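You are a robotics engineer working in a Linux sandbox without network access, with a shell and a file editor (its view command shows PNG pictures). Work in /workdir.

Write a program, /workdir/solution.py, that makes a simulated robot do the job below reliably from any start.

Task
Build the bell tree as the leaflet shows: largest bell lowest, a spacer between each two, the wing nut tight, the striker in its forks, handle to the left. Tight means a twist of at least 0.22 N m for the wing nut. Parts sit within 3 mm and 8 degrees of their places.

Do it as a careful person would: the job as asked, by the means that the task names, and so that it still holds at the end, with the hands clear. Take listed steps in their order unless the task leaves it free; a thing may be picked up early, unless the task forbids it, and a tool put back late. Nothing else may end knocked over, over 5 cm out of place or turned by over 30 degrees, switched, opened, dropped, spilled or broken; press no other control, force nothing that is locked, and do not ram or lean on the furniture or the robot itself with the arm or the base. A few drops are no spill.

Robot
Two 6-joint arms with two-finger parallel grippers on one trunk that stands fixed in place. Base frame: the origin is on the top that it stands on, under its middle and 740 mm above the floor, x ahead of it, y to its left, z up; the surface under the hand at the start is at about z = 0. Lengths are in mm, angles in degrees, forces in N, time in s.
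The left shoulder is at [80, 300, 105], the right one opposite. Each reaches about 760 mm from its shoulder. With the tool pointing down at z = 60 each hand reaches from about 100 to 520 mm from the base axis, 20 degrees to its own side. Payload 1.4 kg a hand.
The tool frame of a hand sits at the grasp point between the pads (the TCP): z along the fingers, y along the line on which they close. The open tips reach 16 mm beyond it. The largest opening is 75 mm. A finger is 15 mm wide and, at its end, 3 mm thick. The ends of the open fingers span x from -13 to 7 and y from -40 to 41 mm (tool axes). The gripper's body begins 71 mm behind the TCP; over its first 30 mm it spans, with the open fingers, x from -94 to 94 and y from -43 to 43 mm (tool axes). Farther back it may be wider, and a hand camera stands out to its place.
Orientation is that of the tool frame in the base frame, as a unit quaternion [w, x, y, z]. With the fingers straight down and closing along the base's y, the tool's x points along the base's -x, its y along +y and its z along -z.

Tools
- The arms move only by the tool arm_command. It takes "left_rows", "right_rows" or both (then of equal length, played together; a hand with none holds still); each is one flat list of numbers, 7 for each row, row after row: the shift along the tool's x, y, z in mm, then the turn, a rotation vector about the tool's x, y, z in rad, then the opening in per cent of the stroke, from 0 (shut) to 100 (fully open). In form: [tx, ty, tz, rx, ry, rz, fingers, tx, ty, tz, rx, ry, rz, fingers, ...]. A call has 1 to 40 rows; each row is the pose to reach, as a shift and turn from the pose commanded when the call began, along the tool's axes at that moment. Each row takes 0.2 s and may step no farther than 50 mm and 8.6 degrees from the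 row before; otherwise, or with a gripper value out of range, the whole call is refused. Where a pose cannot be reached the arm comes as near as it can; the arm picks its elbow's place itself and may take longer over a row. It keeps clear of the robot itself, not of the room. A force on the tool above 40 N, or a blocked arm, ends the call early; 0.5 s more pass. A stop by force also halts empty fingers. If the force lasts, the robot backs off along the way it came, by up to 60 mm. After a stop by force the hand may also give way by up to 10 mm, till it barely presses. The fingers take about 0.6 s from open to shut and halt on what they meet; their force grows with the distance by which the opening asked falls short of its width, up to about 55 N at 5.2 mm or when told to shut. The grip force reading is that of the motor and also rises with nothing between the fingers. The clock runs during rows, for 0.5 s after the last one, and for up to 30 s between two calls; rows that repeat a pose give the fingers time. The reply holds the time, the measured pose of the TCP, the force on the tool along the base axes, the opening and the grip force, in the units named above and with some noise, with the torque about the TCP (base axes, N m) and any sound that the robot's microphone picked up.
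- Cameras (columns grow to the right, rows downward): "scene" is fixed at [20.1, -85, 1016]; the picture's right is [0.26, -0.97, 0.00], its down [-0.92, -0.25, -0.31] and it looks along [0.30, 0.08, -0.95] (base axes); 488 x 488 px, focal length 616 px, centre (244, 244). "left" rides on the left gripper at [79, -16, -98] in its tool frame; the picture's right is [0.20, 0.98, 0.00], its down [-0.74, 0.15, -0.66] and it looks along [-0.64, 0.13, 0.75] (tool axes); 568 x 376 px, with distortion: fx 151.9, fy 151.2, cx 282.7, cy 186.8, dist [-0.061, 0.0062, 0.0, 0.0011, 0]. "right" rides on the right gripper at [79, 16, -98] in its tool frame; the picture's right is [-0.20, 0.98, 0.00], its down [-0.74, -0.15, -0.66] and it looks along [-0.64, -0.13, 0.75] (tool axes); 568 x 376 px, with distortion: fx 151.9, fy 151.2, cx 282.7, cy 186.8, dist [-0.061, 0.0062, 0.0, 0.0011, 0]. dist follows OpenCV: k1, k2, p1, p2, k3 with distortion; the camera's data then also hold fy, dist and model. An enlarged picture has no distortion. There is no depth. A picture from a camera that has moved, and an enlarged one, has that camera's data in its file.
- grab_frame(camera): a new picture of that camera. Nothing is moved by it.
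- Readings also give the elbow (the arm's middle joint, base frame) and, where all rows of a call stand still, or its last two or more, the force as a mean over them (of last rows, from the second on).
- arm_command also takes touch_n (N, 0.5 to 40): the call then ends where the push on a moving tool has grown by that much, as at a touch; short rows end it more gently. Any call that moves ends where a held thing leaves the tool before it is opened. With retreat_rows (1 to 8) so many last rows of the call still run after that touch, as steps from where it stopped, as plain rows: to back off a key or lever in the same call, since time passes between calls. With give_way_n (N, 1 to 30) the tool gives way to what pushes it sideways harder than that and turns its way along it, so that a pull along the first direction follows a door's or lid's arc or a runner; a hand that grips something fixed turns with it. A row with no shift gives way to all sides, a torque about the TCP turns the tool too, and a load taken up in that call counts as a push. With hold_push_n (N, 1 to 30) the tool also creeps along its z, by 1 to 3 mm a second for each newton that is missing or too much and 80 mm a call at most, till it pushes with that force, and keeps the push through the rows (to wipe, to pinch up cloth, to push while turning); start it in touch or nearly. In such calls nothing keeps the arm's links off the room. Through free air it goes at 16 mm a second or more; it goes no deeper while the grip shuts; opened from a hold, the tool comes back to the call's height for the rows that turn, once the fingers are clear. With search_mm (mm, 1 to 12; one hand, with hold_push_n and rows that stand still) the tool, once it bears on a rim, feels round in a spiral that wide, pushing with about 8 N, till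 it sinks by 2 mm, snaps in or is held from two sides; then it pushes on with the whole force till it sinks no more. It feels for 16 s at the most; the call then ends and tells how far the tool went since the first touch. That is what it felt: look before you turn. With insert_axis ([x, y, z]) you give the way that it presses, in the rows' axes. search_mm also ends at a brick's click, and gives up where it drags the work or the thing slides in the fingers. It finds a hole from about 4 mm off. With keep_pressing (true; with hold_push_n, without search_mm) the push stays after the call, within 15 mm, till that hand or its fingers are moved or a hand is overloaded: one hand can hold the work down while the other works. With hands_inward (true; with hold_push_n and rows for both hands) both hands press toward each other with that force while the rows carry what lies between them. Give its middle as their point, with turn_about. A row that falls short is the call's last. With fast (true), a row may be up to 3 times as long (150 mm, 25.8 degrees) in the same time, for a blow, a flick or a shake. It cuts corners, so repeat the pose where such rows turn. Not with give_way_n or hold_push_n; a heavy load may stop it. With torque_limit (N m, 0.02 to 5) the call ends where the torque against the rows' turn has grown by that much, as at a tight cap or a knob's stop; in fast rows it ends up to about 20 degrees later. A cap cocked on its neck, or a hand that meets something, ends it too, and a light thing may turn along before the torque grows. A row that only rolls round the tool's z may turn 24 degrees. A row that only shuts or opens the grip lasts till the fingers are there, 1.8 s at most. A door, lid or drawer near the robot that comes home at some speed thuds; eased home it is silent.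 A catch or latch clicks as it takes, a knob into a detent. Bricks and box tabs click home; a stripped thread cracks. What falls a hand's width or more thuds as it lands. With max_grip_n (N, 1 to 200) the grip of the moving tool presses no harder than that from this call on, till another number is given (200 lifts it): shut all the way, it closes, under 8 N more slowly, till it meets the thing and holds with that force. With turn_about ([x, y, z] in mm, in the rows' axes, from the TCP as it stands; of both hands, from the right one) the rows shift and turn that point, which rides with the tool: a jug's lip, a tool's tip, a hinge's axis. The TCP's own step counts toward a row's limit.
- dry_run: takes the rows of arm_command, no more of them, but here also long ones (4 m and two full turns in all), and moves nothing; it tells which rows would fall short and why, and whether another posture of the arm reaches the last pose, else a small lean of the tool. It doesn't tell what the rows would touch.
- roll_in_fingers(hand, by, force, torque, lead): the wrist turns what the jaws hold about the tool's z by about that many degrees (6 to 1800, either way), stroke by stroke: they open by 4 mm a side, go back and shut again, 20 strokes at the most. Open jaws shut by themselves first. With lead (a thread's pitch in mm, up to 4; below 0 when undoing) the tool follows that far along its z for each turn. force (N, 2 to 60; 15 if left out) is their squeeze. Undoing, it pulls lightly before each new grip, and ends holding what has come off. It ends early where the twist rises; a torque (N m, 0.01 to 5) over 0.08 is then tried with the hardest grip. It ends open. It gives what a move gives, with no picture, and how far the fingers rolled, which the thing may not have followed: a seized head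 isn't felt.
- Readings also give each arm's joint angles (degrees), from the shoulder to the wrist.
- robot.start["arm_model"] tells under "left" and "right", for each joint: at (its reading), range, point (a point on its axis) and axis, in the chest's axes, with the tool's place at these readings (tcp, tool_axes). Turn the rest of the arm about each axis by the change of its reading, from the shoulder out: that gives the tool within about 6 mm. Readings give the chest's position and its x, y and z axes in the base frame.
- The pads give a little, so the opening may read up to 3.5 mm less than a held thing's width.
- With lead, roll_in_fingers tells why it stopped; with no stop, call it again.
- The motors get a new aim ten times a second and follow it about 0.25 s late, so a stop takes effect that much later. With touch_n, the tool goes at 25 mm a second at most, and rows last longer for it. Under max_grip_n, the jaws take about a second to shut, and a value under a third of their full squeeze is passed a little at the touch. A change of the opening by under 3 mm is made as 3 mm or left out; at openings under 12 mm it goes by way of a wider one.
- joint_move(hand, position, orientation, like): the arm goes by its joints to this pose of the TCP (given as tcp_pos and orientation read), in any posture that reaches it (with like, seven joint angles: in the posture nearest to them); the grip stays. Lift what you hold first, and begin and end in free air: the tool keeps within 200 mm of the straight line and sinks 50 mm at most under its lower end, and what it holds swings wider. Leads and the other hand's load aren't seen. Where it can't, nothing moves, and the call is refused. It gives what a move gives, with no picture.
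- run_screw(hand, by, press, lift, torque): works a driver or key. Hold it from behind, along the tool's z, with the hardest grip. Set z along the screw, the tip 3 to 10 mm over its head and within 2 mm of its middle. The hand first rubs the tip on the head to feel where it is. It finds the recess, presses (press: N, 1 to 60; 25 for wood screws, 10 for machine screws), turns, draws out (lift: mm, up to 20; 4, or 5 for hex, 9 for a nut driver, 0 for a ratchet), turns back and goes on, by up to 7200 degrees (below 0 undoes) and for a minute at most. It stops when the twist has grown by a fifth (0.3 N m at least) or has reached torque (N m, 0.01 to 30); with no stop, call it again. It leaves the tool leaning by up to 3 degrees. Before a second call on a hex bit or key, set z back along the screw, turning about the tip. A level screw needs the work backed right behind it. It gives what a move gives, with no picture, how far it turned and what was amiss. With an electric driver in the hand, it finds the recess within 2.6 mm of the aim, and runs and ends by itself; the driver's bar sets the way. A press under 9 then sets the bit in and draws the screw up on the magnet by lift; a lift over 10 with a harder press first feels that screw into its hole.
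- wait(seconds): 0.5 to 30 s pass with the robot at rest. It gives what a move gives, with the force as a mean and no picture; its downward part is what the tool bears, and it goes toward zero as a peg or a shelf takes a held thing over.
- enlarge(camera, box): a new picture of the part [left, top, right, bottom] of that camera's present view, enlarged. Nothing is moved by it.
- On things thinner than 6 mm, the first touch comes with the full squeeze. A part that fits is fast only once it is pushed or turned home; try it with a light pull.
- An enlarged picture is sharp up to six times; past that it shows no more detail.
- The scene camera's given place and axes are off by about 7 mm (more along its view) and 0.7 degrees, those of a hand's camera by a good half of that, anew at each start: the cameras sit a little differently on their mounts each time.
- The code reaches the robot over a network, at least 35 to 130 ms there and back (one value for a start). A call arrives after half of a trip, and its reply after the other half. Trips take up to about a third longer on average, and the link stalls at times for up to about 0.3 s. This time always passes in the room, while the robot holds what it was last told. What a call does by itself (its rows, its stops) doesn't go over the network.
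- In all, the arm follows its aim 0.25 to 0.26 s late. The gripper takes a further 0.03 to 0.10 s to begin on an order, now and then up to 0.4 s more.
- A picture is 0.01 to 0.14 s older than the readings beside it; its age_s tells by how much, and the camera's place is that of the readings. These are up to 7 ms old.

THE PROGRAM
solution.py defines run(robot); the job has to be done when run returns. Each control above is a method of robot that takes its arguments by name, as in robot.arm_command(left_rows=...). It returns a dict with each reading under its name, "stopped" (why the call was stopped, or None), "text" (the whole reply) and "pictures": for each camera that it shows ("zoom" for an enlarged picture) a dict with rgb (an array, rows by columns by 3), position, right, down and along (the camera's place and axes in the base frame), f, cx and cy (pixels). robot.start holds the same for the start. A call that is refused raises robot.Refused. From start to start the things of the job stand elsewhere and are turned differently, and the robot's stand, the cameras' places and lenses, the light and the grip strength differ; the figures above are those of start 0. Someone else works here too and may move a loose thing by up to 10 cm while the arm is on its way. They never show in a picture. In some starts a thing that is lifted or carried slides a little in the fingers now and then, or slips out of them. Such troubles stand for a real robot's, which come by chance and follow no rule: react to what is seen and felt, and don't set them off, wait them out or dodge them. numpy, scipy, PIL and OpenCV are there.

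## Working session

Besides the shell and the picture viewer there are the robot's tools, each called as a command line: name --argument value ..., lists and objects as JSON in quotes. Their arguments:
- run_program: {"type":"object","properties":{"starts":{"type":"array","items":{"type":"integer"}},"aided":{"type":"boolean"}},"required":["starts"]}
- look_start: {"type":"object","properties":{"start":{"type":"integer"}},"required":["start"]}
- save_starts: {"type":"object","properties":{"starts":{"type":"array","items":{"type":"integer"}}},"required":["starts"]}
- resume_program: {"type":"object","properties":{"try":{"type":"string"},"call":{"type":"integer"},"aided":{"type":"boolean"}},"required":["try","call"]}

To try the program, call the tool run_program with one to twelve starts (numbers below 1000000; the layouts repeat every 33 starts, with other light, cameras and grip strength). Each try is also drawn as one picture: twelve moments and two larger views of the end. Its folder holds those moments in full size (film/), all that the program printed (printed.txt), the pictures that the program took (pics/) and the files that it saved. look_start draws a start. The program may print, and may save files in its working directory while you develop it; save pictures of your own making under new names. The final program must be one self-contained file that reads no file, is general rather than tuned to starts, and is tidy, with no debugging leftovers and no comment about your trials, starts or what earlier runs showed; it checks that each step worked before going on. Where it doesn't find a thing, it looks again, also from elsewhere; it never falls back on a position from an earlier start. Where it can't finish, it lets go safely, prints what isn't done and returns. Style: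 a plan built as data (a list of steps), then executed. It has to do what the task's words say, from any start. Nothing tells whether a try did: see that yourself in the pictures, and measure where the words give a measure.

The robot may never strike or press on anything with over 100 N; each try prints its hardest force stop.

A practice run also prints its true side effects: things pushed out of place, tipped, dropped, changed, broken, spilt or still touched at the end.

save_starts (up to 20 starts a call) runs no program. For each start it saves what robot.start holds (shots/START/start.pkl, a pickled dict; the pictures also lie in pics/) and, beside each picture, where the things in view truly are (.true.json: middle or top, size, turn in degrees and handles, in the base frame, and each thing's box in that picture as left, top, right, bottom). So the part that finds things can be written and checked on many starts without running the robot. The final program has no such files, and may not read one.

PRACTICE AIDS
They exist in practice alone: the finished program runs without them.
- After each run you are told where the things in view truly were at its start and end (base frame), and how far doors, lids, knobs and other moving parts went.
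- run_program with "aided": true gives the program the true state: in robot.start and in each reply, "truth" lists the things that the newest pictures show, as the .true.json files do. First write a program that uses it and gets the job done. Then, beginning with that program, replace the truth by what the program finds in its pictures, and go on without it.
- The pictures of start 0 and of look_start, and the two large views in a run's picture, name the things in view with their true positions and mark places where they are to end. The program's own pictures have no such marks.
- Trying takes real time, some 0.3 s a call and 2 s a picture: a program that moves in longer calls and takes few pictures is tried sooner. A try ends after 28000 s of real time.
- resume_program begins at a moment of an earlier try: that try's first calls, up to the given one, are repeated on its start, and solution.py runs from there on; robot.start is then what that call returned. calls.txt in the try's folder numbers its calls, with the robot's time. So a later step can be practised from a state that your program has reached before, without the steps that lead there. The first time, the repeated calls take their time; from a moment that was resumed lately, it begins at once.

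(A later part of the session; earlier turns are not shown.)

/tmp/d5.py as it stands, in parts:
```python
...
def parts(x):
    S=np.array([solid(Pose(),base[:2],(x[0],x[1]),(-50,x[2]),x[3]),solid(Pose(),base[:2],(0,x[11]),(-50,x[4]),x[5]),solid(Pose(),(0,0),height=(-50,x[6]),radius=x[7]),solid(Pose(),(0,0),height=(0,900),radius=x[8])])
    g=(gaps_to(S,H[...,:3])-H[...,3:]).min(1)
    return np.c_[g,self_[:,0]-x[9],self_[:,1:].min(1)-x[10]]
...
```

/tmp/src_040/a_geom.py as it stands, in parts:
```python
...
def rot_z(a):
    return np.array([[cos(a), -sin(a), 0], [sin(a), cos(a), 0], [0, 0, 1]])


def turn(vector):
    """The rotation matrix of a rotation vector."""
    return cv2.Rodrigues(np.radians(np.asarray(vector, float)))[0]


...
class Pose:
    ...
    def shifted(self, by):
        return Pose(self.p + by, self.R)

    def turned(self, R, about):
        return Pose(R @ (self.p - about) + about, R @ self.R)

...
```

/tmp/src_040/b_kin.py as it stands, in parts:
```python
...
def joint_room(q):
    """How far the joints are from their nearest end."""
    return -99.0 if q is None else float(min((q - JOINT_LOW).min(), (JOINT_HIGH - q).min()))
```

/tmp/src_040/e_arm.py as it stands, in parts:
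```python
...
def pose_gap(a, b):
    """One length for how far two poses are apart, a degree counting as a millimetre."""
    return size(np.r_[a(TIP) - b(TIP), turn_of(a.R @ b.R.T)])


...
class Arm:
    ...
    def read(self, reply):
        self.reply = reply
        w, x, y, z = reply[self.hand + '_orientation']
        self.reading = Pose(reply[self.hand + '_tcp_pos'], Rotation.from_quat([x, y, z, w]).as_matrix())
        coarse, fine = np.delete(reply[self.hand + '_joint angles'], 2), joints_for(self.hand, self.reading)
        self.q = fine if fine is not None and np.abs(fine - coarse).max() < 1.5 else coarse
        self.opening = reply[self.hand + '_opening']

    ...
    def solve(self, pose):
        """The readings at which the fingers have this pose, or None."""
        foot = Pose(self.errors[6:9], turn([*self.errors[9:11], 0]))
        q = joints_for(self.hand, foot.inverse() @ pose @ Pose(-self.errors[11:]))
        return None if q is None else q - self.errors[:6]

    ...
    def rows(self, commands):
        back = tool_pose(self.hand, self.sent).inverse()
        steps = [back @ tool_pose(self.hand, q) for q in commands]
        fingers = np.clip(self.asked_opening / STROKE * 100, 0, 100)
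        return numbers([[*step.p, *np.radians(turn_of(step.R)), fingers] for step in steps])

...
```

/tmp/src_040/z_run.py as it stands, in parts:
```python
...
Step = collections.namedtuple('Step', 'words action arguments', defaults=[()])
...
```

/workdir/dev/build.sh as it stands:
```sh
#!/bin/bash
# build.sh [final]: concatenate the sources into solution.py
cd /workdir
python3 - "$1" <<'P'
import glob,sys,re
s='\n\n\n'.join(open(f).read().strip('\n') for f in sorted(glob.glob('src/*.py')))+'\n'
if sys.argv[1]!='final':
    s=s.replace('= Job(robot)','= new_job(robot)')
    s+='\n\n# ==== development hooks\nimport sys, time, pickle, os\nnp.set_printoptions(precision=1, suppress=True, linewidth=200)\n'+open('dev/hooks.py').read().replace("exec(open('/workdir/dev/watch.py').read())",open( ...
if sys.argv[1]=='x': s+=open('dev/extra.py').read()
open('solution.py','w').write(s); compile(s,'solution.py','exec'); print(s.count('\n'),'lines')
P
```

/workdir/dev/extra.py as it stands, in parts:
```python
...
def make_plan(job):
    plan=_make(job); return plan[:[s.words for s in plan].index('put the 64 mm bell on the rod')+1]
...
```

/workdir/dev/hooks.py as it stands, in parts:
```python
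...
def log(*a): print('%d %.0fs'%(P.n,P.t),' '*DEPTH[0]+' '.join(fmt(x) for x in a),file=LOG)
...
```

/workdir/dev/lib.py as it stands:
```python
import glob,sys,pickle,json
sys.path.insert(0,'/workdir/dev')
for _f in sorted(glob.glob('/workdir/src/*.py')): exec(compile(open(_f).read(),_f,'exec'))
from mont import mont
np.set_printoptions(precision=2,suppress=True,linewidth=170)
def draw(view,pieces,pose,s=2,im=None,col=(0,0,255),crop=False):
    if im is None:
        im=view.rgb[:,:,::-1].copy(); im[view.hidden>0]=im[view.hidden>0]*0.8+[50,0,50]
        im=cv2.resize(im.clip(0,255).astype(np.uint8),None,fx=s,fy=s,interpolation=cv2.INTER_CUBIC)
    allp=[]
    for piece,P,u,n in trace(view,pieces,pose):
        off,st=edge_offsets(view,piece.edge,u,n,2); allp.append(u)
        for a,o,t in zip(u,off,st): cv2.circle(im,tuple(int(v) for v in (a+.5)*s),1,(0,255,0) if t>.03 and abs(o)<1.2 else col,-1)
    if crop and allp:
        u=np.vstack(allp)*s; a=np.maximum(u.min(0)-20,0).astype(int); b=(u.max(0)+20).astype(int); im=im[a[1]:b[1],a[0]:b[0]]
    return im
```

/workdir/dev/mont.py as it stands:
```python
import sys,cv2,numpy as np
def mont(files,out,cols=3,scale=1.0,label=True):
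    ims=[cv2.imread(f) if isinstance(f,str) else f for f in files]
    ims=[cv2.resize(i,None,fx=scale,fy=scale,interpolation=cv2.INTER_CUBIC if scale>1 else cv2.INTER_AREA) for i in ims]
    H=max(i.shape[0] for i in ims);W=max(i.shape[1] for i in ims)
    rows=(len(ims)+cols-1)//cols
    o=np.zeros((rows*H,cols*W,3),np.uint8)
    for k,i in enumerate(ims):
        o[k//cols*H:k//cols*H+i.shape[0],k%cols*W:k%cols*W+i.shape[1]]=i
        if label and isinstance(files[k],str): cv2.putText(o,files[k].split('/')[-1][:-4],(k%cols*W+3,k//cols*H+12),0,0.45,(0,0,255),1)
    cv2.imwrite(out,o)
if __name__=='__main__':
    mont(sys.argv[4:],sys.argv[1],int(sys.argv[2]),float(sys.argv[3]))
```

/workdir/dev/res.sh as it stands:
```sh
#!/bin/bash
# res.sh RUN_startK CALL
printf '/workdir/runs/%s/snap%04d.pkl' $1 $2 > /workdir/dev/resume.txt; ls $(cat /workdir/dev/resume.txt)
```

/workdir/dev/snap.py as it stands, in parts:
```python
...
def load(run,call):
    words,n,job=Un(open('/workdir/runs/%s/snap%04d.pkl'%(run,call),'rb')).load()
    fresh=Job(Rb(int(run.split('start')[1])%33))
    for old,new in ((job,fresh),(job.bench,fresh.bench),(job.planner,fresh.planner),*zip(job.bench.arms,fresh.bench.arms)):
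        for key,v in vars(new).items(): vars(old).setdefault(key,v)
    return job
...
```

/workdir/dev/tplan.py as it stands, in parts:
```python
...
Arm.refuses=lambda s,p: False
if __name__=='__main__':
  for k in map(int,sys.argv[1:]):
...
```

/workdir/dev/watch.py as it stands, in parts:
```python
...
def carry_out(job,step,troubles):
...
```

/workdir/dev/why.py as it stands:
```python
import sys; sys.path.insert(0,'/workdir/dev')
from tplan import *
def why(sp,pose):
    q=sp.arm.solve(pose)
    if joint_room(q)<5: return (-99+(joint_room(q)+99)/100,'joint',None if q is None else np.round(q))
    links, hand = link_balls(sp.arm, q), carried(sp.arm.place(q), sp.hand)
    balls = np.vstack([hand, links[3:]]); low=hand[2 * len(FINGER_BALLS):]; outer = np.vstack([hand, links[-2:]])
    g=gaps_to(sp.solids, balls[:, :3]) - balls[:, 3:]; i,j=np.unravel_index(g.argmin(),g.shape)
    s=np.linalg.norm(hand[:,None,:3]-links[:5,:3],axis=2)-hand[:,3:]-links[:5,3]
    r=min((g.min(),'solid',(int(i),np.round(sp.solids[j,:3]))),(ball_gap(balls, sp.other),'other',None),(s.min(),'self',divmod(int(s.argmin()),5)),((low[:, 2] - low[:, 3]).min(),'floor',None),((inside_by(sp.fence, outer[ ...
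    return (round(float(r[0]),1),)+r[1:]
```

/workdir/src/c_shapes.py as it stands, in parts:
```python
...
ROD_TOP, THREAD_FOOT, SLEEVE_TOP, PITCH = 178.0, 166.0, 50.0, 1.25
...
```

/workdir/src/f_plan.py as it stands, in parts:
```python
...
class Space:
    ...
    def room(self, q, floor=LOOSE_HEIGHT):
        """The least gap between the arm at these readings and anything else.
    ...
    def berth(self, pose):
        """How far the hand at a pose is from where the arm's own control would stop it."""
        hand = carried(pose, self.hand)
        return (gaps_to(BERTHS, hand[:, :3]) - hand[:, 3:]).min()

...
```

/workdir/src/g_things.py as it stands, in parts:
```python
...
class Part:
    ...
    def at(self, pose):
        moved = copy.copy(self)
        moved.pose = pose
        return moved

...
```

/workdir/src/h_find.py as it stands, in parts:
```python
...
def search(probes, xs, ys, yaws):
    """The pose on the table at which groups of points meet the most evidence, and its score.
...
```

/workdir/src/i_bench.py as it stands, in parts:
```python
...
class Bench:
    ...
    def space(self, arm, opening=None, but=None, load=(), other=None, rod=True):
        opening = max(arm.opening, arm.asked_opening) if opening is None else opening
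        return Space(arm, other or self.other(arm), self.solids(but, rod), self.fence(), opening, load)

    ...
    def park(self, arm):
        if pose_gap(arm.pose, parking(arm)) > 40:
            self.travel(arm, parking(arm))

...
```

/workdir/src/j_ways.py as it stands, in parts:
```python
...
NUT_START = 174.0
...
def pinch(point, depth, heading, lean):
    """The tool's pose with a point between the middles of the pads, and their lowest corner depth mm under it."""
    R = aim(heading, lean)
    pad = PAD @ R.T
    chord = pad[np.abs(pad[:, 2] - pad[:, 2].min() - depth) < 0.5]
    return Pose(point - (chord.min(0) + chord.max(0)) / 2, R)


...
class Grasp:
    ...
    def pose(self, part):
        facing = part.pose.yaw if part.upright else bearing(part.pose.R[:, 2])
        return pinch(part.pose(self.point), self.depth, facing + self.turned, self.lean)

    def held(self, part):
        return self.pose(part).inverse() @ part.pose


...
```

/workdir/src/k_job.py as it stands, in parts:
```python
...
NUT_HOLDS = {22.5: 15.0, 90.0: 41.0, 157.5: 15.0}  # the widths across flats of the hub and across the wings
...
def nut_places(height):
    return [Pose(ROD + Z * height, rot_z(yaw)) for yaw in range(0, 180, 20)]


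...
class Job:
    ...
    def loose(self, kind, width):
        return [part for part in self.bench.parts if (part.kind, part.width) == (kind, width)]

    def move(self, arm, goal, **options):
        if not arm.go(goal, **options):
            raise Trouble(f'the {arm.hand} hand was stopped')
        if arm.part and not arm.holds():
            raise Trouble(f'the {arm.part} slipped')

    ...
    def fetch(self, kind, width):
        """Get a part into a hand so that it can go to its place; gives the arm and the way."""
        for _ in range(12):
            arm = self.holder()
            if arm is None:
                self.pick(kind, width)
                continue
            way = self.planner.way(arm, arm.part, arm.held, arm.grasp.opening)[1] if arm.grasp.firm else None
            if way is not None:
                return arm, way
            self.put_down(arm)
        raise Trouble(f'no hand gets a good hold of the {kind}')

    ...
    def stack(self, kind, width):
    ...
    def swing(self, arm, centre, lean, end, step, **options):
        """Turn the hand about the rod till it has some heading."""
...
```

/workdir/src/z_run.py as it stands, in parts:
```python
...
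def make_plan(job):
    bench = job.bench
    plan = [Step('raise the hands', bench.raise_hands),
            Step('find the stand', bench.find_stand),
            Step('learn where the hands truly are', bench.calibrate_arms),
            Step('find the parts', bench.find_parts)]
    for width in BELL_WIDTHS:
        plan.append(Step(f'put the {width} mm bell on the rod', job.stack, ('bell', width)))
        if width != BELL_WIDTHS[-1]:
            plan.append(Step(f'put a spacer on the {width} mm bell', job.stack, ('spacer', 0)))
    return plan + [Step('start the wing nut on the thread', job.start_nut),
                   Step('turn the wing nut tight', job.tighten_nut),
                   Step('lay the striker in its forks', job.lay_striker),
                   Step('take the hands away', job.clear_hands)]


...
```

run_program --starts '[99,100,101,102,103,104,105,106,107,108,109,110]'

```text
start 99: the program ran to its end; ended at 115 s after 77 calls; force stops 0; side effects: none; picture: runs/044_start99/film.png
truly, at the start (base frame, mm): bell tree stand middle [368.0, 7.0, 89.0], turned -159.0 degrees; cup bell middle [400.0, -170.0, 18.0], turned -91.0 degrees; spacer middle [152.0, 54.0, 5.0], turned -121.0 degrees; cup bell middle [427.0, 324.0, 17.0], turned -125.0 degrees; spacer middle [251.0, 159.0, 5.0], turned -77.0 degrees; cup bell middle [307.0, -288.0, 16.0], turned -7.0 degrees; spacer middle [323.0, 151.0, 5.0], turned 88.0 degrees; cup bell middle [426.0, 174.0, 15.0], turned 132.0 degrees; spacer middle [288.0, 333.0, 5.0], turned -54.0 degrees; cup bell middle [459.0, -291.0, 14.0], turned -70.0 degrees; spacer middle [110.0, 234.0, 5.0], turned -125.0 degrees; cup bell middle [299.0, -172.0, 13.0], turned -81.0 degrees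; striker middle [160.0, -180.0, 7.0], turned -106.0 degrees; wing nut middle [186.0, 219.0, 9.0], turned 178.0 degrees; leaflet middle [598.0, 23.0, 133.0], turned -89.0 degrees
truly, at the end (base frame, mm): bell tree stand middle [368.0, 7.0, 89.0], turned -159.0 degrees; cup bell middle [400.0, -170.0, 18.0], turned -91.0 degrees; cup bell middle [427.0, 324.0, 17.0], turned -125.0 degrees; spacer middle [251.0, 159.0, 5.0], turned -77.0 degrees; cup bell middle [307.0, -288.0, 16.0], turned -7.0 degrees; spacer middle [323.0, 151.0, 5.0], turned 88.0 degrees; cup bell middle [426.0, 174.0, 15.0], turned 132.0 degrees; spacer middle [288.0, 333.0, 5.0], turned -54.0 degrees; cup bell middle [459.0, -291.0, 14.0], turned -70.0 degrees; spacer middle [110.0, 234.0, 5.0], turned -125.0 degrees; cup bell middle [299.0, -172.0, 13.0], turned -81.0 degrees; striker middle [160.0, -180.0, 7.0], turned -106.0 degrees

start 100: the program ran to its end; ended at 106 s after 73 calls; force stops 0; side effects: none; picture: runs/044_start100/film.png
truly, at the start (base frame, mm): bell tree stand middle [178.0, -12.0, 89.0], turned -123.0 degrees; cup bell middle [382.0, -53.0, 18.0], turned -53.0 degrees; spacer middle [267.0, 147.0, 5.0], turned -158.0 degrees; cup bell middle [332.0, 349.0, 17.0], turned -17.0 degrees; spacer middle [242.0, 195.0, 5.0], turned -85.0 degrees; cup bell middle [314.0, -289.0, 16.0], turned -91.0 degrees; spacer middle [196.0, 176.0, 5.0], turned -93.0 degrees; cup bell middle [350.0, 90.0, 15.0], turned -121.0 degrees; spacer middle [120.0, 172.0, 5.0], turned 67.0 degrees; cup bell middle [523.0, -296.0, 14.0], turned -78.0 degrees; spacer middle [149.0, 355.0, 5.0], turned -120.0 degrees; cup bell middle [378.0, -181.0, 13.0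], turned -79.0 degrees; striker middle [237.0, -257.0, 7.0], turned -92.0 degrees; wing nut middle [336.0, 203.0, 9.0], turned -35.0 degrees; leaflet middle [623.0, 63.0, 133.0], turned -85.0 degrees
truly, at the end (base frame, mm): bell tree stand middle [178.0, -12.0, 89.0], turned -123.0 degrees; cup bell middle [382.0, -53.0, 18.0], turned -53.0 degrees; spacer middle [267.0, 147.0, 5.0], turned -158.0 degrees; cup bell middle [332.0, 349.0, 17.0], turned -17.0 degrees; cup bell middle [314.0, -289.0, 16.0], turned -91.0 degrees; cup bell middle [350.0, 90.0, 15.0], turned -121.0 degrees; cup bell middle [523.0, -296.0, 14.0], turned -78.0 degrees; spacer middle [149.0, 355.0, 5.0], turned -120.0 degrees; cup bell middle [378.0, -181.0, 13.0], turned -79.0 degrees; striker middle [237.0, -257.0, 7.0], turned -92.0 degrees; wing nut middle [336.0, 203.0, 9.0], turned -35.0 degrees

start 101: the program ran to its end; ended at 96 s after 61 calls; force stops 0; side effects: none; picture: runs/044_start101/film.png
truly, at the start (base frame, mm): bell tree stand middle [307.0, 116.0, 89.0], turned 98.0 degrees; cup bell middle [398.0, -62.0, 18.0], turned -79.0 degrees; spacer middle [241.0, 257.0, 5.0], turned -87.0 degrees; cup bell middle [396.0, 417.0, 17.0], turned -93.0 degrees; spacer middle [160.0, 265.0, 5.0], turned 59.0 degrees; cup bell middle [312.0, -229.0, 16.0], turned -83.0 degrees; spacer middle [327.0, 258.0, 5.0], turned -80.0 degrees; cup bell middle [411.0, 306.0, 15.0], turned -111.0 degrees; spacer middle [268.0, 332.0, 5.0], turned -84.0 degrees; cup bell middle [413.0, -257.0, 14.0], turned -72.0 degrees; spacer middle [317.0, 438.0, 5.0], turned -63.0 degrees; cup bell middle [294.0, -47.0, 13.0], turned -90.0 degrees; striker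 middle [194.0, -107.0, 7.0], turned -119.0 degrees; wing nut middle [288.0, 271.0, 11.0], turned -101.0 degrees; leaflet middle [594.0, 47.0, 133.0], turned -96.0 degrees
truly, at the end (base frame, mm): bell tree stand middle [307.0, 116.0, 89.0], turned 98.0 degrees; cup bell middle [398.0, -62.0, 18.0], turned -79.0 degrees; spacer middle [241.0, 257.0, 5.0], turned -87.0 degrees; cup bell middle [396.0, 417.0, 17.0], turned -93.0 degrees; spacer middle [160.0, 265.0, 5.0], turned 59.0 degrees; cup bell middle [312.0, -229.0, 16.0], turned -83.0 degrees; spacer middle [327.0, 258.0, 5.0], turned -80.0 degrees; cup bell middle [411.0, 306.0, 15.0], turned -111.0 degrees; spacer middle [268.0, 332.0, 5.0], turned -84.0 degrees; cup bell middle [413.0, -257.0, 14.0], turned -72.0 degrees; spacer middle [317.0, 438.0, 5.0], turned -63.0 degrees; cup bell middle [294.0, -47.0, 13.0], turned -90.0 degrees; striker middle [194.0, -107.0, 7.0], turned -119.0 degrees; wing nut middle [288.0, 271.0, 11.0], turned -101.0 degrees; leaflet middle [594.0, 47.0, 133.0], turned -96.0 degrees

start 102: the program ran to its end; ended at 86 s after 61 calls; force stops 0; side effects: none; picture: runs/044_start102/film.png
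truly, at the start (base frame, mm): bell tree stand middle [377.0, -280.0, 89.0], turned -5.0 degrees; cup bell middle [621.0, -293.0, 18.0], turned -37.0 degrees; spacer middle [225.0, -332.0, 5.0], turned -72.0 degrees; cup bell middle [164.0, -4.0, 17.0], turned -31.0 degrees; spacer middle [179.0, -195.0, 5.0], turned -69.0 degrees; cup bell middle [552.0, -472.0, 16.0], turned -50.0 degrees; spacer middle [168.0, -124.0, 5.0], turned -9.0 degrees; cup bell middle [256.0, -78.0, 15.0], turned -28.0 degrees; spacer middle [130.0, -147.0, 5.0], turned -79.0 degrees; cup bell middle [698.0, -395.0, 14.0], turned -23.0 degrees; spacer middle [107.0, -193.0, 5.0], turned -42.0 degrees; cup bell middle [498.0, -394.0, 13.0], turned -46.0 degrees; striker middle [351.0, -541.0, 7.0], turned -82.0 degrees; wing nut middle [237.0, -189.0, 11.0], turned -17.0 degrees; leaflet middle [505.0, 30.0, 133.0], turned -54.0 degrees
truly, at the end (base frame, mm): bell tree stand middle [377.0, -280.0, 89.0], turned -5.0 degrees; cup bell middle [621.0, -293.0, 18.0], turned -37.0 degrees; spacer middle [225.0, -332.0, 5.0], turned -72.0 degrees; cup bell middle [164.0, -4.0, 17.0], turned -31.0 degrees; spacer middle [179.0, -195.0, 5.0], turned -69.0 degrees; cup bell middle [552.0, -472.0, 16.0], turned -50.0 degrees; spacer middle [168.0, -124.0, 5.0], turned -9.0 degrees; cup bell middle [256.0, -78.0, 15.0], turned -28.0 degrees; spacer middle [130.0, -147.0, 5.0], turned -79.0 degrees; cup bell middle [698.0, -395.0, 14.0], turned -23.0 degrees; spacer middle [107.0, -193.0, 5.0], turned -42.0 degrees; cup bell middle [498.0, -394.0, 13.0], turned -46.0 degrees; striker middle [351.0, -541.0, 7.0], turned -82.0 degrees; wing nut middle [237.0, -189.0, 11.0], turned -17.0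 degrees; leaflet middle [505.0, 30.0, 133.0], turned -54.0 degrees

start 103: the program ran to its end; ended at 102 s after 65 calls; force stops 0; side effects: none; picture: runs/044_start103/film.png
truly, at the start (base frame, mm): bell tree stand middle [399.0, -263.0, 89.0], turned 112.0 degrees; cup bell middle [587.0, -199.0, 18.0], turned -25.0 degrees; spacer middle [368.0, -93.0, 5.0], turned -63.0 degrees; cup bell middle [254.0, 90.0, 17.0], turned -27.0 degrees; spacer middle [218.0, -269.0, 5.0], turned -48.0 degrees; cup bell middle [621.0, -402.0, 16.0], turned -40.0 degrees; spacer middle [318.0, -129.0, 5.0], turned -11.0 degrees; cup bell middle [340.0, -1.0, 15.0], turned -49.0 degrees; spacer middle [224.0, -1.0, 5.0], turned -2.0 degrees; cup bell middle [743.0, -298.0, 14.0], turned 30.0 degrees; spacer middle [93.0, -134.0, 5.0], turned -57.0 degrees; cup bell middle [550.0, -343.0, 13.0], turned -33.0 degrees; striker middle [526.0, -441.0, 7.0], turned -40.0 degrees; wing nut middle [213.0, -162.0, 9.0], turned 141.0 degrees; leaflet middle [636.0, 46.0, 133.0], turned -35.0 degrees
truly, at the end (base frame, mm): bell tree stand middle [399.0, -263.0, 89.0], turned 112.0 degrees; cup bell middle [587.0, -199.0, 18.0], turned -25.0 degrees; spacer middle [368.0, -93.0, 5.0], turned -63.0 degrees; cup bell middle [254.0, 90.0, 17.0], turned -27.0 degrees; spacer middle [218.0, -269.0, 5.0], turned -48.0 degrees; cup bell middle [621.0, -402.0, 16.0], turned -40.0 degrees; spacer middle [318.0, -129.0, 5.0], turned -11.0 degrees; cup bell middle [340.0, -1.0, 15.0], turned -49.0 degrees; spacer middle [224.0, -1.0, 5.0], turned -2.0 degrees; cup bell middle [743.0, -298.0, 14.0], turned 30.0 degrees; spacer middle [93.0, -134.0, 5.0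], turned -57.0 degrees; cup bell middle [550.0, -343.0, 13.0], turned -33.0 degrees; striker middle [526.0, -441.0, 7.0], turned -40.0 degrees; wing nut middle [213.0, -162.0, 9.0], turned 141.0 degrees

start 104: the program ran to its end; ended at 84 s after 57 calls; force stops 0; side effects: none; picture: runs/044_start104/film.png
truly, at the start (base frame, mm): bell tree stand middle [417.0, -190.0, 89.0], turned 38.0 degrees; cup bell middle [659.0, -252.0, 18.0], turned -62.0 degrees; spacer middle [233.0, -187.0, 5.0], turned -125.0 degrees; cup bell middle [210.0, 68.0, 17.0], turned -20.0 degrees; spacer middle [265.0, -124.0, 5.0], turned -41.0 degrees; cup bell middle [627.0, -400.0, 16.0], turned -49.0 degrees; spacer middle [265.0, -218.0, 5.0], turned -135.0 degrees; cup bell middle [336.0, 0.0, 15.0], turned -41.0 degrees; spacer middle [281.0, -59.0, 5.0], turned -31.0 degrees; cup bell middle [766.0, -311.0, 14.0], turned -46.0 degrees; spacer middle [65.0, -108.0, 5.0], turned -34.0 degrees; cup bell middle [544.0, -296.0, 13.0], turned -150.0 degrees; striker middle [571.0, -459.0, 7.0], turned -52.0 degrees; wing nut middle [326.0, -106.0, 11.0], turned -37.0 degrees; leaflet middle [674.0, 27.0, 133.0], turned -37.0 degrees
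truly, at the end (base frame, mm): bell tree stand middle [417.0, -190.0, 89.0], turned 38.0 degrees; cup bell middle [659.0, -252.0, 18.0], turned -62.0 degrees; spacer middle [233.0, -187.0, 5.0], turned -125.0 degrees; cup bell middle [210.0, 68.0, 17.0], turned -20.0 degrees; spacer middle [265.0, -124.0, 5.0], turned -41.0 degrees; cup bell middle [627.0, -400.0, 16.0], turned -49.0 degrees; spacer middle [265.0, -218.0, 5.0], turned -135.0 degrees; cup bell middle [336.0, 0.0, 15.0], turned -41.0 degrees; spacer middle [281.0, -59.0, 5.0], turned -31.0 degrees; cup bell middle [766.0, -311.0, 14.0], turned -46.0 degrees; spacer middle [65.0, -108.0, 5.0], turned -34.0 degrees; striker middle [571.0, -459.0, 7.0], turned -52.0 degrees; wing nut middle [326.0, -106.0, 11.0], turned -37.0 degrees

start 105: the program ran to its end; ended at 91 s after 57 calls; force stops 0; side effects: none; picture: runs/044_start105/film.png
truly, at the start (base frame, mm): bell tree stand middle [286.0, -2.0, 89.0], turned -17.0 degrees; cup bell middle [442.0, -178.0, 18.0], turned -105.0 degrees; spacer middle [190.0, 137.0, 5.0], turned -89.0 degrees; cup bell middle [485.0, 315.0, 17.0], turned -79.0 degrees; spacer middle [185.0, 199.0, 5.0], turned -88.0 degrees; cup bell middle [322.0, -288.0, 16.0], turned -90.0 degrees; spacer middle [113.0, 193.0, 5.0], turned -78.0 degrees; cup bell middle [406.0, 147.0, 15.0], turned -99.0 degrees; spacer middle [254.0, 157.0, 5.0], turned -90.0 degrees; cup bell middle [450.0, -329.0, 14.0], turned -128.0 degrees; spacer middle [316.0, 237.0, 5.0], turned 20.0 degrees; cup bell middle [317.0, -152.0, 13.0], turned -64.0 degrees; striker middle [133.0, -115.0, 7.0], turned -92.0 degrees; wing nut middle [327.0, 170.0, 11.0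], turned -97.0 degrees; leaflet middle [615.0, -48.0, 133.0], turned -91.0 degrees
truly, at the end (base frame, mm): bell tree stand middle [286.0, -2.0, 89.0], turned -17.0 degrees; cup bell middle [442.0, -178.0, 18.0], turned -105.0 degrees; spacer middle [190.0, 137.0, 5.0], turned -89.0 degrees; cup bell middle [485.0, 315.0, 17.0], turned -79.0 degrees; spacer middle [185.0, 199.0, 5.0], turned -88.0 degrees; cup bell middle [322.0, -288.0, 16.0], turned -90.0 degrees; spacer middle [113.0, 193.0, 5.0], turned -78.0 degrees; cup bell middle [406.0, 147.0, 15.0], turned -99.0 degrees; spacer middle [254.0, 157.0, 5.0], turned -90.0 degrees; cup bell middle [450.0, -329.0, 14.0], turned -128.0 degrees; spacer middle [316.0, 237.0, 5.0], turned 20.0 degrees; cup bell middle [317.0, -152.0, 13.0], turned -64.0 degrees; striker middle [133.0, -115.0, 7.0], turned -92.0 degrees; wing nut middle [327.0, 170.0, 11.0], turned -97.0 degrees; leaflet middle [615.0, -48.0, 133.0], turned -91.0 degrees

start 106: the program ran to its end; ended at 86 s after 59 calls; force stops 0; side effects: none; picture: runs/044_start106/film.png
truly, at the start (base frame, mm): bell tree stand middle [338.0, -158.0, 89.0], turned -114.0 degrees; cup bell middle [556.0, -193.0, 18.0], turned -139.0 degrees; spacer middle [225.0, -39.0, 5.0], turned -31.0 degrees; cup bell middle [148.0, 134.0, 17.0], turned -11.0 degrees; spacer middle [266.0, 29.0, 5.0], turned -19.0 degrees; cup bell middle [562.0, -343.0, 16.0], turned -45.0 degrees; spacer middle [118.0, -159.0, 5.0], turned -179.0 degrees; cup bell middle [411.0, 52.0, 15.0], turned -37.0 degrees; spacer middle [145.0, -13.0, 5.0], turned -38.0 degrees; cup bell middle [689.0, -291.0, 14.0], turned -61.0 degrees; spacer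 middle [93.0, -18.0, 5.0], turned -65.0 degrees; cup bell middle [477.0, -263.0, 13.0], turned -177.0 degrees; striker middle [458.0, -404.0, 7.0], turned -46.0 degrees; wing nut middle [134.0, -74.0, 11.0], turned -20.0 degrees; leaflet middle [633.0, 52.0, 133.0], turned -44.0 degrees
truly, at the end (base frame, mm): bell tree stand middle [338.0, -158.0, 89.0], turned -114.0 degrees; cup bell middle [556.0, -193.0, 18.0], turned -139.0 degrees; spacer middle [225.0, -39.0, 5.0], turned -31.0 degrees; cup bell middle [148.0, 134.0, 17.0], turned -11.0 degrees; spacer middle [266.0, 29.0, 5.0], turned -19.0 degrees; cup bell middle [562.0, -343.0, 16.0], turned -45.0 degrees; spacer middle [118.0, -159.0, 5.0], turned -179.0 degrees; cup bell middle [411.0, 52.0, 15.0], turned -37.0 degrees; spacer middle [145.0, -13.0, 5.0], turned -38.0 degrees; cup bell middle [689.0, -291.0, 14.0], turned -61.0 degrees; spacer middle [93.0, -18.0, 5.0], turned -65.0 degrees; cup bell middle [477.0, -263.0, 13.0], turned -177.0 degrees; striker middle [458.0, -404.0, 7.0], turned -46.0 degrees; wing nut middle [134.0, -74.0, 11.0], turned -20.0 degrees

start 107: the program ran to its end; ended at 81 s after 58 calls; force stops 0; side effects: none; picture: runs/044_start107/film.png
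truly, at the start (base frame, mm): bell tree stand middle [340.0, -129.0, 89.0], turned -134.0 degrees; cup bell middle [548.0, -174.0, 18.0], turned 142.0 degrees; spacer middle [247.0, 25.0, 5.0], turned -20.0 degrees; cup bell middle [237.0, 194.0, 17.0], turned -50.0 degrees; spacer middle [195.0, -183.0, 5.0], turned -20.0 degrees; cup bell middle [573.0, -347.0, 16.0], turned 126.0 degrees; spacer middle [99.0, -53.0, 5.0], turned -32.0 degrees; cup bell middle [318.0, 81.0, 15.0], turned 96.0 degrees; spacer middle [152.0, -68.0, 5.0], turned 68.0 degrees; cup bell middle [681.0, -256.0, 14.0], turned -35.0 degrees; spacer middle [66.0, 29.0, 5.0], turned -43.0 degrees; cup bell middle [473.0, -253.0, 13.0], turned -65.0 degrees; striker middle [432.0, -364.0, 7.0], turned -60.0 degrees; wing nut middle [155.0, 30.0, 11.0], turned -34.0 degrees; leaflet middle [589.0, 126.0, 133.0], turned -45.0 degrees
truly, at the end (base frame, mm): bell tree stand middle [340.0, -129.0, 89.0], turned -134.0 degrees; cup bell middle [548.0, -174.0, 18.0], turned 142.0 degrees; spacer middle [247.0, 25.0, 5.0], turned -20.0 degrees; cup bell middle [237.0, 194.0, 17.0], turned -50.0 degrees; spacer middle [195.0, -183.0, 5.0], turned -20.0 degrees; cup bell middle [573.0, -347.0, 16.0], turned 126.0 degrees; spacer middle [99.0, -53.0, 5.0], turned -32.0 degrees; cup bell middle [318.0, 81.0, 15.0], turned 96.0 degrees; spacer middle [152.0, -68.0, 5.0], turned 68.0 degrees; cup bell middle [681.0, -256.0, 14.0], turned -35.0 degrees; spacer middle [66.0, 29.0, 5.0], turned -43.0 degrees; cup bell middle [473.0, -253.0, 13.0], turned -65.0 degrees; striker middle [432.0, -364.0, 7.0], turned -60.0 degrees; wing nut middle [155.0, 30.0, 11.0], turned -34.0 degrees; leaflet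 middle [589.0, 126.0, 133.0], turned -45.0 degrees

start 108: the program ran to its end; ended at 91 s after 60 calls; force stops 0; side effects: none; picture: runs/044_start108/film.png
truly, at the start (base frame, mm): bell tree stand middle [336.0, 4.0, 89.0], turned -12.0 degrees; cup bell middle [404.0, -166.0, 18.0], turned -105.0 degrees; spacer middle [193.0, 156.0, 5.0], turned -117.0 degrees; cup bell middle [435.0, 331.0, 17.0], turned -88.0 degrees; spacer middle [193.0, 110.0, 5.0], turned -87.0 degrees; cup bell middle [306.0, -299.0, 16.0], turned -82.0 degrees; spacer middle [211.0, 237.0, 5.0], turned -122.0 degrees; cup bell middle [426.0, 188.0, 15.0], turned -161.0 degrees; spacer middle [125.0, 208.0, 5.0], turned -70.0 degrees; cup bell middle [480.0, -303.0, 14.0], turned -35.0 degrees; spacer middle [310.0, 371.0, 5.0], turned -117.0 degrees; cup bell middle [296.0, -198.0, 13.0], turned -89.0 degrees; striker middle [173.0, -99.0, 7.0], turned -75.0 degrees; wing nut middle [308.0, 162.0, 11.0], turned -85.0 degrees; leaflet middle [623.0, 51.0, 133.0], turned -96.0 degrees
truly, at the end (base frame, mm): bell tree stand middle [336.0, 4.0, 89.0], turned -12.0 degrees; cup bell middle [404.0, -166.0, 18.0], turned -105.0 degrees; spacer middle [193.0, 156.0, 5.0], turned -117.0 degrees; cup bell middle [435.0, 331.0, 17.0], turned -88.0 degrees; spacer middle [193.0, 110.0, 5.0], turned -87.0 degrees; cup bell middle [306.0, -299.0, 16.0], turned -82.0 degrees; spacer middle [211.0, 237.0, 5.0], turned -122.0 degrees; cup bell middle [426.0, 188.0, 15.0], turned -161.0 degrees; spacer middle [125.0, 208.0, 5.0], turned -70.0 degrees; cup bell middle [480.0, -303.0, 14.0], turned -35.0 degrees; spacer middle [310.0, 371.0, 5.0], turned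 -117.0 degrees; cup bell middle [296.0, -198.0, 13.0], turned -89.0 degrees; striker middle [173.0, -99.0, 7.0], turned -75.0 degrees; wing nut middle [308.0, 162.0, 11.0], turned -85.0 degrees; leaflet middle [623.0, 51.0, 133.0], turned -96.0 degrees

start 109: the program ran to its end; ended at 101 s after 66 calls; force stops 0; side effects: none; picture: runs/044_start109/film.png
truly, at the start (base frame, mm): bell tree stand middle [313.0, -189.0, 89.0], turned 148.0 degrees; cup bell middle [553.0, -164.0, 18.0], turned -50.0 degrees; spacer middle [220.0, -82.0, 5.0], turned -174.0 degrees; cup bell middle [202.0, 148.0, 17.0], turned 145.0 degrees; spacer middle [155.0, -212.0, 5.0], turned -38.0 degrees; cup bell middle [574.0, -334.0, 16.0], turned -42.0 degrees; spacer middle [253.0, 0.0, 5.0], turned -49.0 degrees; cup bell middle [301.0, 55.0, 15.0], turned -49.0 degrees; spacer middle [70.0, -131.0, 5.0], turned -69.0 degrees; cup bell middle [650.0, -253.0, 14.0], turned -143.0 degrees; spacer middle [153.0, -33.0, 5.0], turned -71.0 degrees; cup bell middle [483.0, -278.0, 13.0], turned -61.0 degrees; striker middle [418.0, -380.0, 7.0], turned -33.0 degrees; wing nut middle [211.0, 28.0, 11.0], turned -11.0 degrees; leaflet middle [548.0, 136.0, 133.0], turned -54.0 degrees
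truly, at the end (base frame, mm): bell tree stand middle [313.0, -189.0, 89.0], turned 148.0 degrees; cup bell middle [553.0, -164.0, 18.0], turned -50.0 degrees; spacer middle [220.0, -82.0, 5.0], turned -174.0 degrees; cup bell middle [202.0, 148.0, 17.0], turned 145.0 degrees; spacer middle [155.0, -212.0, 5.0], turned -38.0 degrees; cup bell middle [574.0, -334.0, 16.0], turned -42.0 degrees; spacer middle [253.0, 0.0, 5.0], turned -49.0 degrees; cup bell middle [301.0, 55.0, 15.0], turned -49.0 degrees; spacer middle [70.0, -131.0, 5.0], turned -69.0 degrees; cup bell middle [650.0, -253.0, 14.0], turned -143.0 degrees; spacer middle [153.0, -33.0, 5.0], turned -71.0 degrees; cup bell middle [483.0, -278.0, 13.0], turned -61.0 degrees; striker middle [418.0, -380.0, 7.0], turned -33.0 degrees; wing nut middle [211.0, 28.0, 11.0], turned -11.0 degrees; leaflet middle [548.0, 136.0, 133.0], turned -54.0 degrees

start 110: the program ran to its end; ended at 102 s after 69 calls; force stops 0; side effects: none; picture: runs/044_start110/film.png
truly, at the start (base frame, mm): bell tree stand middle [232.0, 1.0, 89.0], turned -105.0 degrees; cup bell middle [428.0, -136.0, 18.0], turned -4.0 degrees; spacer middle [347.0, 1.0, 5.0], turned -99.0 degrees; cup bell middle [489.0, 310.0, 17.0], turned -56.0 degrees; spacer middle [344.0, 144.0, 5.0], turned -96.0 degrees; cup bell middle [312.0, -303.0, 16.0], turned -92.0 degrees; spacer middle [211.0, 211.0, 5.0], turned -93.0 degrees; cup bell middle [441.0, 132.0, 15.0], turned -5.0 degrees; spacer middle [268.0, 223.0, 5.0], turned -114.0 degrees; cup bell middle [463.0, -265.0, 14.0], turned -70.0 degrees; spacer middle [322.0, 230.0, 5.0], turned -103.0 degrees; cup bell middle [324.0, -155.0, 13.0],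 turned -109.0 degrees; striker middle [150.0, -216.0, 7.0], turned -80.0 degrees; wing nut middle [282.0, 156.0, 11.0], turned -107.0 degrees; leaflet middle [637.0, -44.0, 133.0], turned -85.0 degrees
truly, at the end (base frame, mm): bell tree stand middle [232.0, 1.0, 89.0], turned -105.0 degrees; cup bell middle [428.0, -136.0, 18.0], turned -4.0 degrees; spacer middle [347.0, 1.0, 5.0], turned -99.0 degrees; cup bell middle [489.0, 310.0, 17.0], turned -56.0 degrees; spacer middle [344.0, 144.0, 5.0], turned -96.0 degrees; cup bell middle [312.0, -303.0, 16.0], turned -92.0 degrees; spacer middle [211.0, 211.0, 5.0], turned -93.0 degrees; cup bell middle [441.0, 132.0, 15.0], turned -5.0 degrees; spacer middle [268.0, 223.0, 5.0], turned -114.0 degrees; cup bell middle [463.0, -265.0, 14.0], turned -70.0 degrees; spacer middle [322.0, 230.0, 5.0], turned -103.0 degrees; cup bell middle [324.0, -155.0, 13.0], turned -109.0 degrees; striker middle [150.0, -216.0, 7.0], turned -80.0 degrees; wing nut middle [282.0, 156.0, 11.0], turned -107.0 degrees; leaflet middle [637.0, -44.0, 133.0], turned -85.0 degrees
```

```bash
cd /workdir && tail -3 /tmp/load.txt
grep -h "SURVEY\|TROUBLE\|STOP" runs/044*/log.txt | cut -c1-110
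cat > dev/fake.py <<'E'
"""Kinematic simulation of the plan from a real survey: perception is perfect, moves teleport."""
import sys; sys.path.insert(0,'/workdir/dev')
from snap import *
import lib,re,os
OUT=[]
def note(s): OUT.append(s)
RND=np.random.RandomState(0)
def follow(s,path,pace=45,hold=1,free=True,**o):
    if len(path): s.q=np.array(path[-1])+RND.normal(0,.1,6)
    s.sent=s.q; return True
def settle(s,goal,within=1.2,tries=6):
    q=s.solve(goal)
    if joint_room(q)>-1: s.q=q+RND.normal(0,.04,6)
    return pose_gap(s.pose,goal)
def grip(s,opening,**o):
    s.asked_opening=opening; s.opening=opening or s.grasp.width-.5; return s.opening
Arm.follow,Arm.settle,Arm.grip=follow,settle,grip
Arm.relax=Arm.rest=lambda s,*a: None
Arm.refuses=lambda s,pose: BENCH[0].space(s,38).berth(pose)<BERTH
BERTH=-3; BENCH=[None]
class F:
    def __init__(s,pose): s.pose,s.support,s.count=pose,1,100
Bench.look=lambda s,*a,**k: None
lib.refit=lambda view,part,slack,anchor: F(part.pose.shifted(RND.normal(0,.6,3)*[1,1,0]))
def inspect(s,arm,guesses,doubt):
    p=guesses[0]; return p.at(p.pose.shifted(RND.normal(0,2,3)*[1,1,0]))
Bench.inspect=inspect
def sight_held(s,arm):
    if RND.rand()<.5: arm.held=arm.held.turned(turn(RND.normal(0,[.5,1.5,.5])),arm.held(arm.grasp.point)).shifted(RND.normal(0,.5,3)*[1,0,1])
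    return True
Bench.sight_held=sight_held
Bench.sight_near=lambda s,arm,points: s.stand.pose
Bench.sight_stand=lambda s,arm: s.stand.pose
Bench.sight_fitted=lambda s,arm,part,places,slack,support=0: s.stand.pose@places[0]
Bench.survey=lambda s,*a,**k: []
Job.bear_down=lambda s,arm,pose: s.move(arm,pose.shifted(-6*Z)) or s.move(arm,pose)
_feel=Job.feel_tip
Job.feel_tip=lambda s,arm,stand,heading,aside: (_feel(s,arm,stand,heading,aside)[0],ROD_TOP if aside[1]==5 else 160)
Job.follow_nut=lambda s,arm,trust=0: None
def turn_nut(s,arm,centre,lean,low):
    s.swing(arm,centre,lean,low,3); s.strokes=getattr(s,'strokes',0)+1; return s.strokes>3
Job.turn_nut=turn_nut
_tn=Job.tighten_nut
def tighten(s):
    Arm.grip=lambda a,o,**k: (setattr(a,'asked_opening',o),setattr(a,'opening',o or NUT_HOLDS[sys._getframe(1).f_locals['turned']]),a.opening)[2]
    try: _tn(s)
    finally: Arm.grip=grip
Job.tighten_nut=tighten
def wrap_(name,f):
    g=getattr(Job,name)
    def h(s,*a): f(s,*a); return g(s,*a)
    setattr(Job,name,h)
wrap_('take',lambda s,p,g: note('%s%d'%(g.arm.hand[0],g.lean)+('x%d'%g.point[0])*(p.kind=='striker')))
wrap_('put_down',lambda s,a: note('PUT')); wrap_('sweep',lambda s,p: note('SWEEP'))
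def first_snap(run):
    return int(re.search(r'^(\d+) .*STEP put the 96',open('/workdir/runs/%s/log.txt'%run).read(),re.M).group(1))
def simulate(run,seed=0,change=None,only=None):
    job=load(run,first_snap(run)); b=BENCH[0]=job.bench; RND.seed(seed); b.random.seed(seed); OUT.clear(); t=time.process_time(); ok=True
    if change: change(job)
    for step in make_plan(job)[4:]:
        if only and not any(w in step.words for w in only):
            if step.arguments:
                p=job.loose(*step.arguments)[0]; b.parts.remove(p); b.fitted.append(p); b.stand.stack.append(p)
            elif 'start the' in step.words:
                p=job.nut=job.loose('nut',0)[0]; b.parts.remove(p); b.fitted.append(p); p.pose=b.stand.pose@nut_places(NUT_START)[0]
            continue
        note('|'+(str(step.arguments[1] or 's') if step.arguments else step.words.split()[0]))
        def action(step=step):
            try: step.action(*step.arguments)
            except Trouble as e: note('[%s]'%e); raise
        if carry_out(job,Step('',action),(Trouble,)): ok=False; break
    return ('ok  ' if ok else 'FAIL')+' %s L%d s%d '%(run,int(run.split('start')[1])%33,seed)+' '.join(OUT)+' %.0fs'%(time.process_time()-t)
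if __name__=='__main__':
    for run in sys.argv[1:]: print(simulate(run,int(os.environ.get('SEED',0))),flush=True)
E
export OMP_NUM_THREADS=1; (timeout 500 python3 dev/fake.py 044_start99 044_start100 044_start101 044_start102 044_start103 044_start104 > /tmp/f1.txt 2>&1 &) ; timeout 500 python3 dev/fake.py 044_start105 044_start106 044_start107 044_start108 044_start109 044_start110 > /tmp/f2.txt 2>&1; sleep 20; cat /tmp/f1.txt /tmp/f2.txt | cut -c1-420
```

```text
 00:56:53 up  9:45,  0 users,  load average: 10.27, 5.56, 2.35
 00:57:24 up  9:46,  0 users,  load average: 7.11, 5.25, 2.35
 00:57:54 up  9:46,  0 users,  load average: 4.31, 4.74, 2.27
72 105s SURVEY 4 missing [] stand <[180.1 -11.8   0. ] y-123 t0>
60 95s SURVEY 3 missing [] stand <[310.6 114.8   0. ] y97 t0>
60 85s SURVEY 2 missing [] stand <[ 378.7 -278.8    0. ] y-5 t0>
64 101s SURVEY 4 missing [] stand <[ 401.1 -259.9    0. ] y112 t0>
56 82s SURVEY 3 missing [] stand <[ 421.5 -189.9    0. ] y38 t0>
56 90s SURVEY 2 missing [] stand <[284.8  -1.1   0. ] y-17 t0>
58 85s SURVEY 3 missing [] stand <[ 341.7 -158.3    0. ] y-114 t0>
57 80s SURVEY 2 missing [] stand <[ 343.7 -127.7    0. ] y-134 t0>
59 91s SURVEY 3 missing [] stand <[340.5   5.    0. ] y-12 t0>
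65 100s SURVEY 4 missing [] stand <[ 314.8 -190.5    0. ] y148 t0>
68 101s SURVEY 4 missing [] stand <[231.8   0.4   0. ] y-105 t0>
76 114s SURVEY 5 missing [] stand <[370.1   2.9   0. ] y-159 t0>
FAIL 044_start99 L0 s0 |96 l35 |s l30 |88 l35 |s l35 |80 l50 |s l30 |72 l35 |s l30 |64 SWEEP l55 |s SWEEP [no hand can get at the spacer] SWEEP [no hand can get at the spacer] SWEEP [no hand can get at the spacer] SWEEP [no hand can get at the spacer] SWEEP [no hand can get at the spacer] SWEEP [no hand can get at the spacer] 91s
ok   044_start100 L1 s0 |96 l30 |s l35 |88 l35 |s l35 |80 r30 |s l30 |72 l30 |s r35 |64 r35 |s l-34 PUT r30 |56 r35 |start l-32 PUT r40 |turn |lay l35x0 |take 141s
ok   044_start101 L2 s0 |96 r35 |s l35 |88 l30 |s l35 |80 l35 |s l30 |72 l30 |s l30 |64 r35 |s l-12 PUT l30 |56 l30 |start l-34 PUT l40 |turn |lay l5x-76 PUT l5x62 |take 127s
ok   044_start105 L6 s0 |96 r30 |s l30 |88 l35 |s l35 |80 r30 |s l30 |72 l30 |s l30 |64 r30 |s r45 |56 r30 |start l40 |turn |lay l35x15 |take 125s
FAIL 044_start106 L7 s0 |96 r35 |s r35 |88 r35 |s r30 |80 r35 |s r30 |72 r35 |s l45 |64 r50 |s SWEEP [no hand can get at the spacer] SWEEP [no hand can get at the spacer] SWEEP [no hand can get at the spacer] SWEEP [no hand can get at the spacer] SWEEP [no hand can get at the spacer] SWEEP [no hand can get at the spacer] 88s
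ok   044_start107 L8 s0 |96 r35 |s r30 |88 r35 |s r35 |80 r35 |s r30 |72 r35 |s r30 |64 r50 |s l45 |56 r35 |start r45 |turn |lay r5x-76 PUT r20x15 |take 120s
ok   044_start108 L9 s0 |96 r35 |s r30 |88 l30 |s r30 |80 r35 |s l30 |72 l35 |s l30 |64 r35 |s r45 |56 r35 |start l45 |turn |lay r-10x62 |take 106s
```

```bash
cd /workdir && sleep 100; cat /tmp/f1.txt /tmp/f2.txt | cut -c1-260 | grep -v "start99\|start10[015678]"; grep -h "> take spacer" runs/040_start33/log.txt runs/042_start54/log.txt runs/042_start67/log.txt | cut -c1-110; grep -l dry_run runs/0[34]*/calls.txt | xargs grep -c dry_run | sort -t: -k2 -n | tail -5; ls -t /tmp/*.py | head -20
```

```text
122 174s > take spacer<[150.9  53.9   0.8] y-0 t0> left lean 30 turned 200 at [0.  0.  4.5]
226 309s > take spacer<[324.2 152.5  -0.1] y-0 t0> left lean 35 turned 0 at [0.  0.  4.5]
305 407s > take spacer<[288.6 335.3   0.3] y-0 t0> left lean 30 turned 0 at [0.  0.  4.5]
444 553s > take spacer<[252.2 160.4  -0.2] y-0 t0> left lean 30 turned 0 at [0.  0.  4.5]
590 701s > take spacer<[107.5 235.2   0.5] y0 t0> left lean -34 turned 350 at [0.  0.  4.5]
645 765s > take spacer<[144.4  37.7   4.3] y-16 t0> left lean 30 turned 220 at [0.  0.  4.5]
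114 146s > take spacer<[126.1 -29.7  -0.3] y-0 t0> right lean 30 turned 100 at [0.  0.  4.5]
211 268s > take spacer<[208.4 -74.1   0.1] y0 t0> right lean 30 turned 0 at [0.  0.  4.5]
337 412s > take spacer<[ 252.5 -136.8    0.3] y-0 t0> right lean 30 turned 0 at [0.  0.  4.5]
451 541s > take spacer<[ 297.7 -247.     0.3] y0 t0> right lean 30 turned 0 at [0.  0.  4.5]
569 664s > take spacer<[  92.1 -176.2   -0.7] y-0 t0> left lean 40 turned 230 at [0.  0.  4.5]
594 705s > take spacer<[181.9  -5.1   1.6] y62 t0> right lean 30 turned 0 at [0.  0.  4.5]
117 148s > take spacer<[271.5 145.4   1.3] y-0 t0> right lean 30 turned 40 at [0.  0.  4.5]
217 263s > take spacer<[201.1 175.2   0.8] y-0 t0> right lean 30 turned 60 at [0.  0.  4.5]
313 382s > take spacer<[246.4 194.2   0.7] y-0 t0> left lean 30 turned 20 at [0.  0.  4.5]
425 514s > take spacer<[124.8 171.    1. ] y0 t0> right lean 35 turned 150 at [0.  0.  4.5]
536 641s > take spacer<[154.7 356.1  -0.3] y-0 t0> left lean -24 turned 60 at [0.  0.  4.5]
564 684s > take spacer<[297.7 -91.2   6.3] y-29 t0> right lean 30 turned 60 at [0.  0.  4.5]
runs/040_start36/calls.txt:58
runs/042_start59/calls.txt:58
runs/040_start33/calls.txt:153
runs/040_start39/calls.txt:184
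runs/039_start5/calls.txt:520
/tmp/a.py
/tmp/e1.py
/tmp/e3.py
/tmp/e2.py
/tmp/d5.py
/tmp/d4.py
/tmp/d3.py
/tmp/d2.py
/tmp/d.py
/tmp/t1.py
/tmp/t2.py
/tmp/t7.py
/tmp/t6.py
/tmp/t5.py
/tmp/t4.py
/tmp/t3.py
/tmp/t.py
/tmp/cmp.py
/tmp/rect.py
/tmp/v.py
```

```bash
cd /workdir && cat > dev/extra.py <<'E'

def pick(s,kind,width):
    b=s.bench; p=s.loose(kind,width)[0]; arm=b.arms[0]; b.park(arm); b.park(b.arms[1]); out=[]
    arm.grip(34)
    for lean in (-55,-45,-35,-25,-12,0,12):
      for h in range(0,360,15):
        for roll in (-22,0,22):
            pose=pinch(p.pose(4.5*Z),3,h,lean); pose=pose.turned(turn(roll*(rot_z(h)@X)),p.pose(4.5*Z))
            q=arm.solve(pose)
            if joint_room(q)<2: continue
            sp=b.space(arm,34,but=p); be=sp.berth(pose)
            if be<-33: continue
            t=b.robot.dry_run(left_rows=arm.rows([q]))['text']
            out.append((lean,h,roll,be,sp.room(q,0),q,t))
    pickle.dump(out,open('dry.pkl','wb')); raise SystemExit
Job.pick=pick
E
dev/build.sh x; dev/res.sh 042_start53 568
```

```text
2523 lines
/workdir/runs/042_start53/snap0568.pkl
```

resume_program --try "042_start53" --call 568

```text
start 53: the program ran to its end; ended at 704 s after 185 calls; force stops 0; side effects: none; picture: runs/045_start53/film.png
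truly, at the start (base frame, mm): bell tree stand middle [335.0, 109.0, 89.0], turned 85.0 degrees; cup bell middle [399.0, -74.0, 18.0], turned -82.0 degrees; cup bell middle [383.0, 412.0, 17.0], turned -77.0 degrees; spacer middle [288.0, 260.0, 5.0], turned -116.0 degrees; cup bell middle [305.0, -190.0, 16.0], turned -90.0 degrees; spacer middle [291.0, 389.0, 5.0], turned -60.0 degrees; cup bell middle [411.0, 301.0, 15.0], turned -3.0 degrees; spacer middle [143.0, 290.0, 5.0], turned -83.0 degrees; cup bell middle [481.0, -209.0, 14.0], turned 24.0 degrees; spacer middle [108.0, 362.0, 5.0], turned -60.0 degrees; cup bell middle [165.0, -62.0, 13.0], turned -89.0 degrees; striker middle [234.0, -128.0, 7.0], turned -90.0 degrees; wing nut middle [315.0, 317.0, 11.0], turned -125.0 degrees; leaflet middle [612.0, 143.0, 133.0], turned -95.0 degrees
truly, at the end (base frame, mm): bell tree stand middle [335.0, 109.0, 89.0], turned 85.0 degrees; cup bell middle [322.0, 110.0, 44.0], turned -88.0 degrees; cup bell middle [322.0, 110.0, 65.0], turned -104.0 degrees; spacer middle [322.0, 110.0, 108.0], turned -179.0 degrees; cup bell middle [322.0, 110.0, 87.0], turned -80.0 degrees; spacer middle [322.0, 110.0, 87.0], turned -139.0 degrees; cup bell middle [322.0, 110.0, 109.0], turned -40.0 degrees; cup bell middle [322.0, 110.0, 131.0], turned 60.0 degrees; spacer middle [108.0, 362.0, 5.0], turned -60.0 degrees; cup bell middle [165.0, -62.0, 13.0], turned -89.0 degrees; wing nut middle [315.0, 317.0, 11.0], turned -125.0 degrees; leaflet middle [612.0, 143.0, 133.0], turned -95.0 degrees
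```

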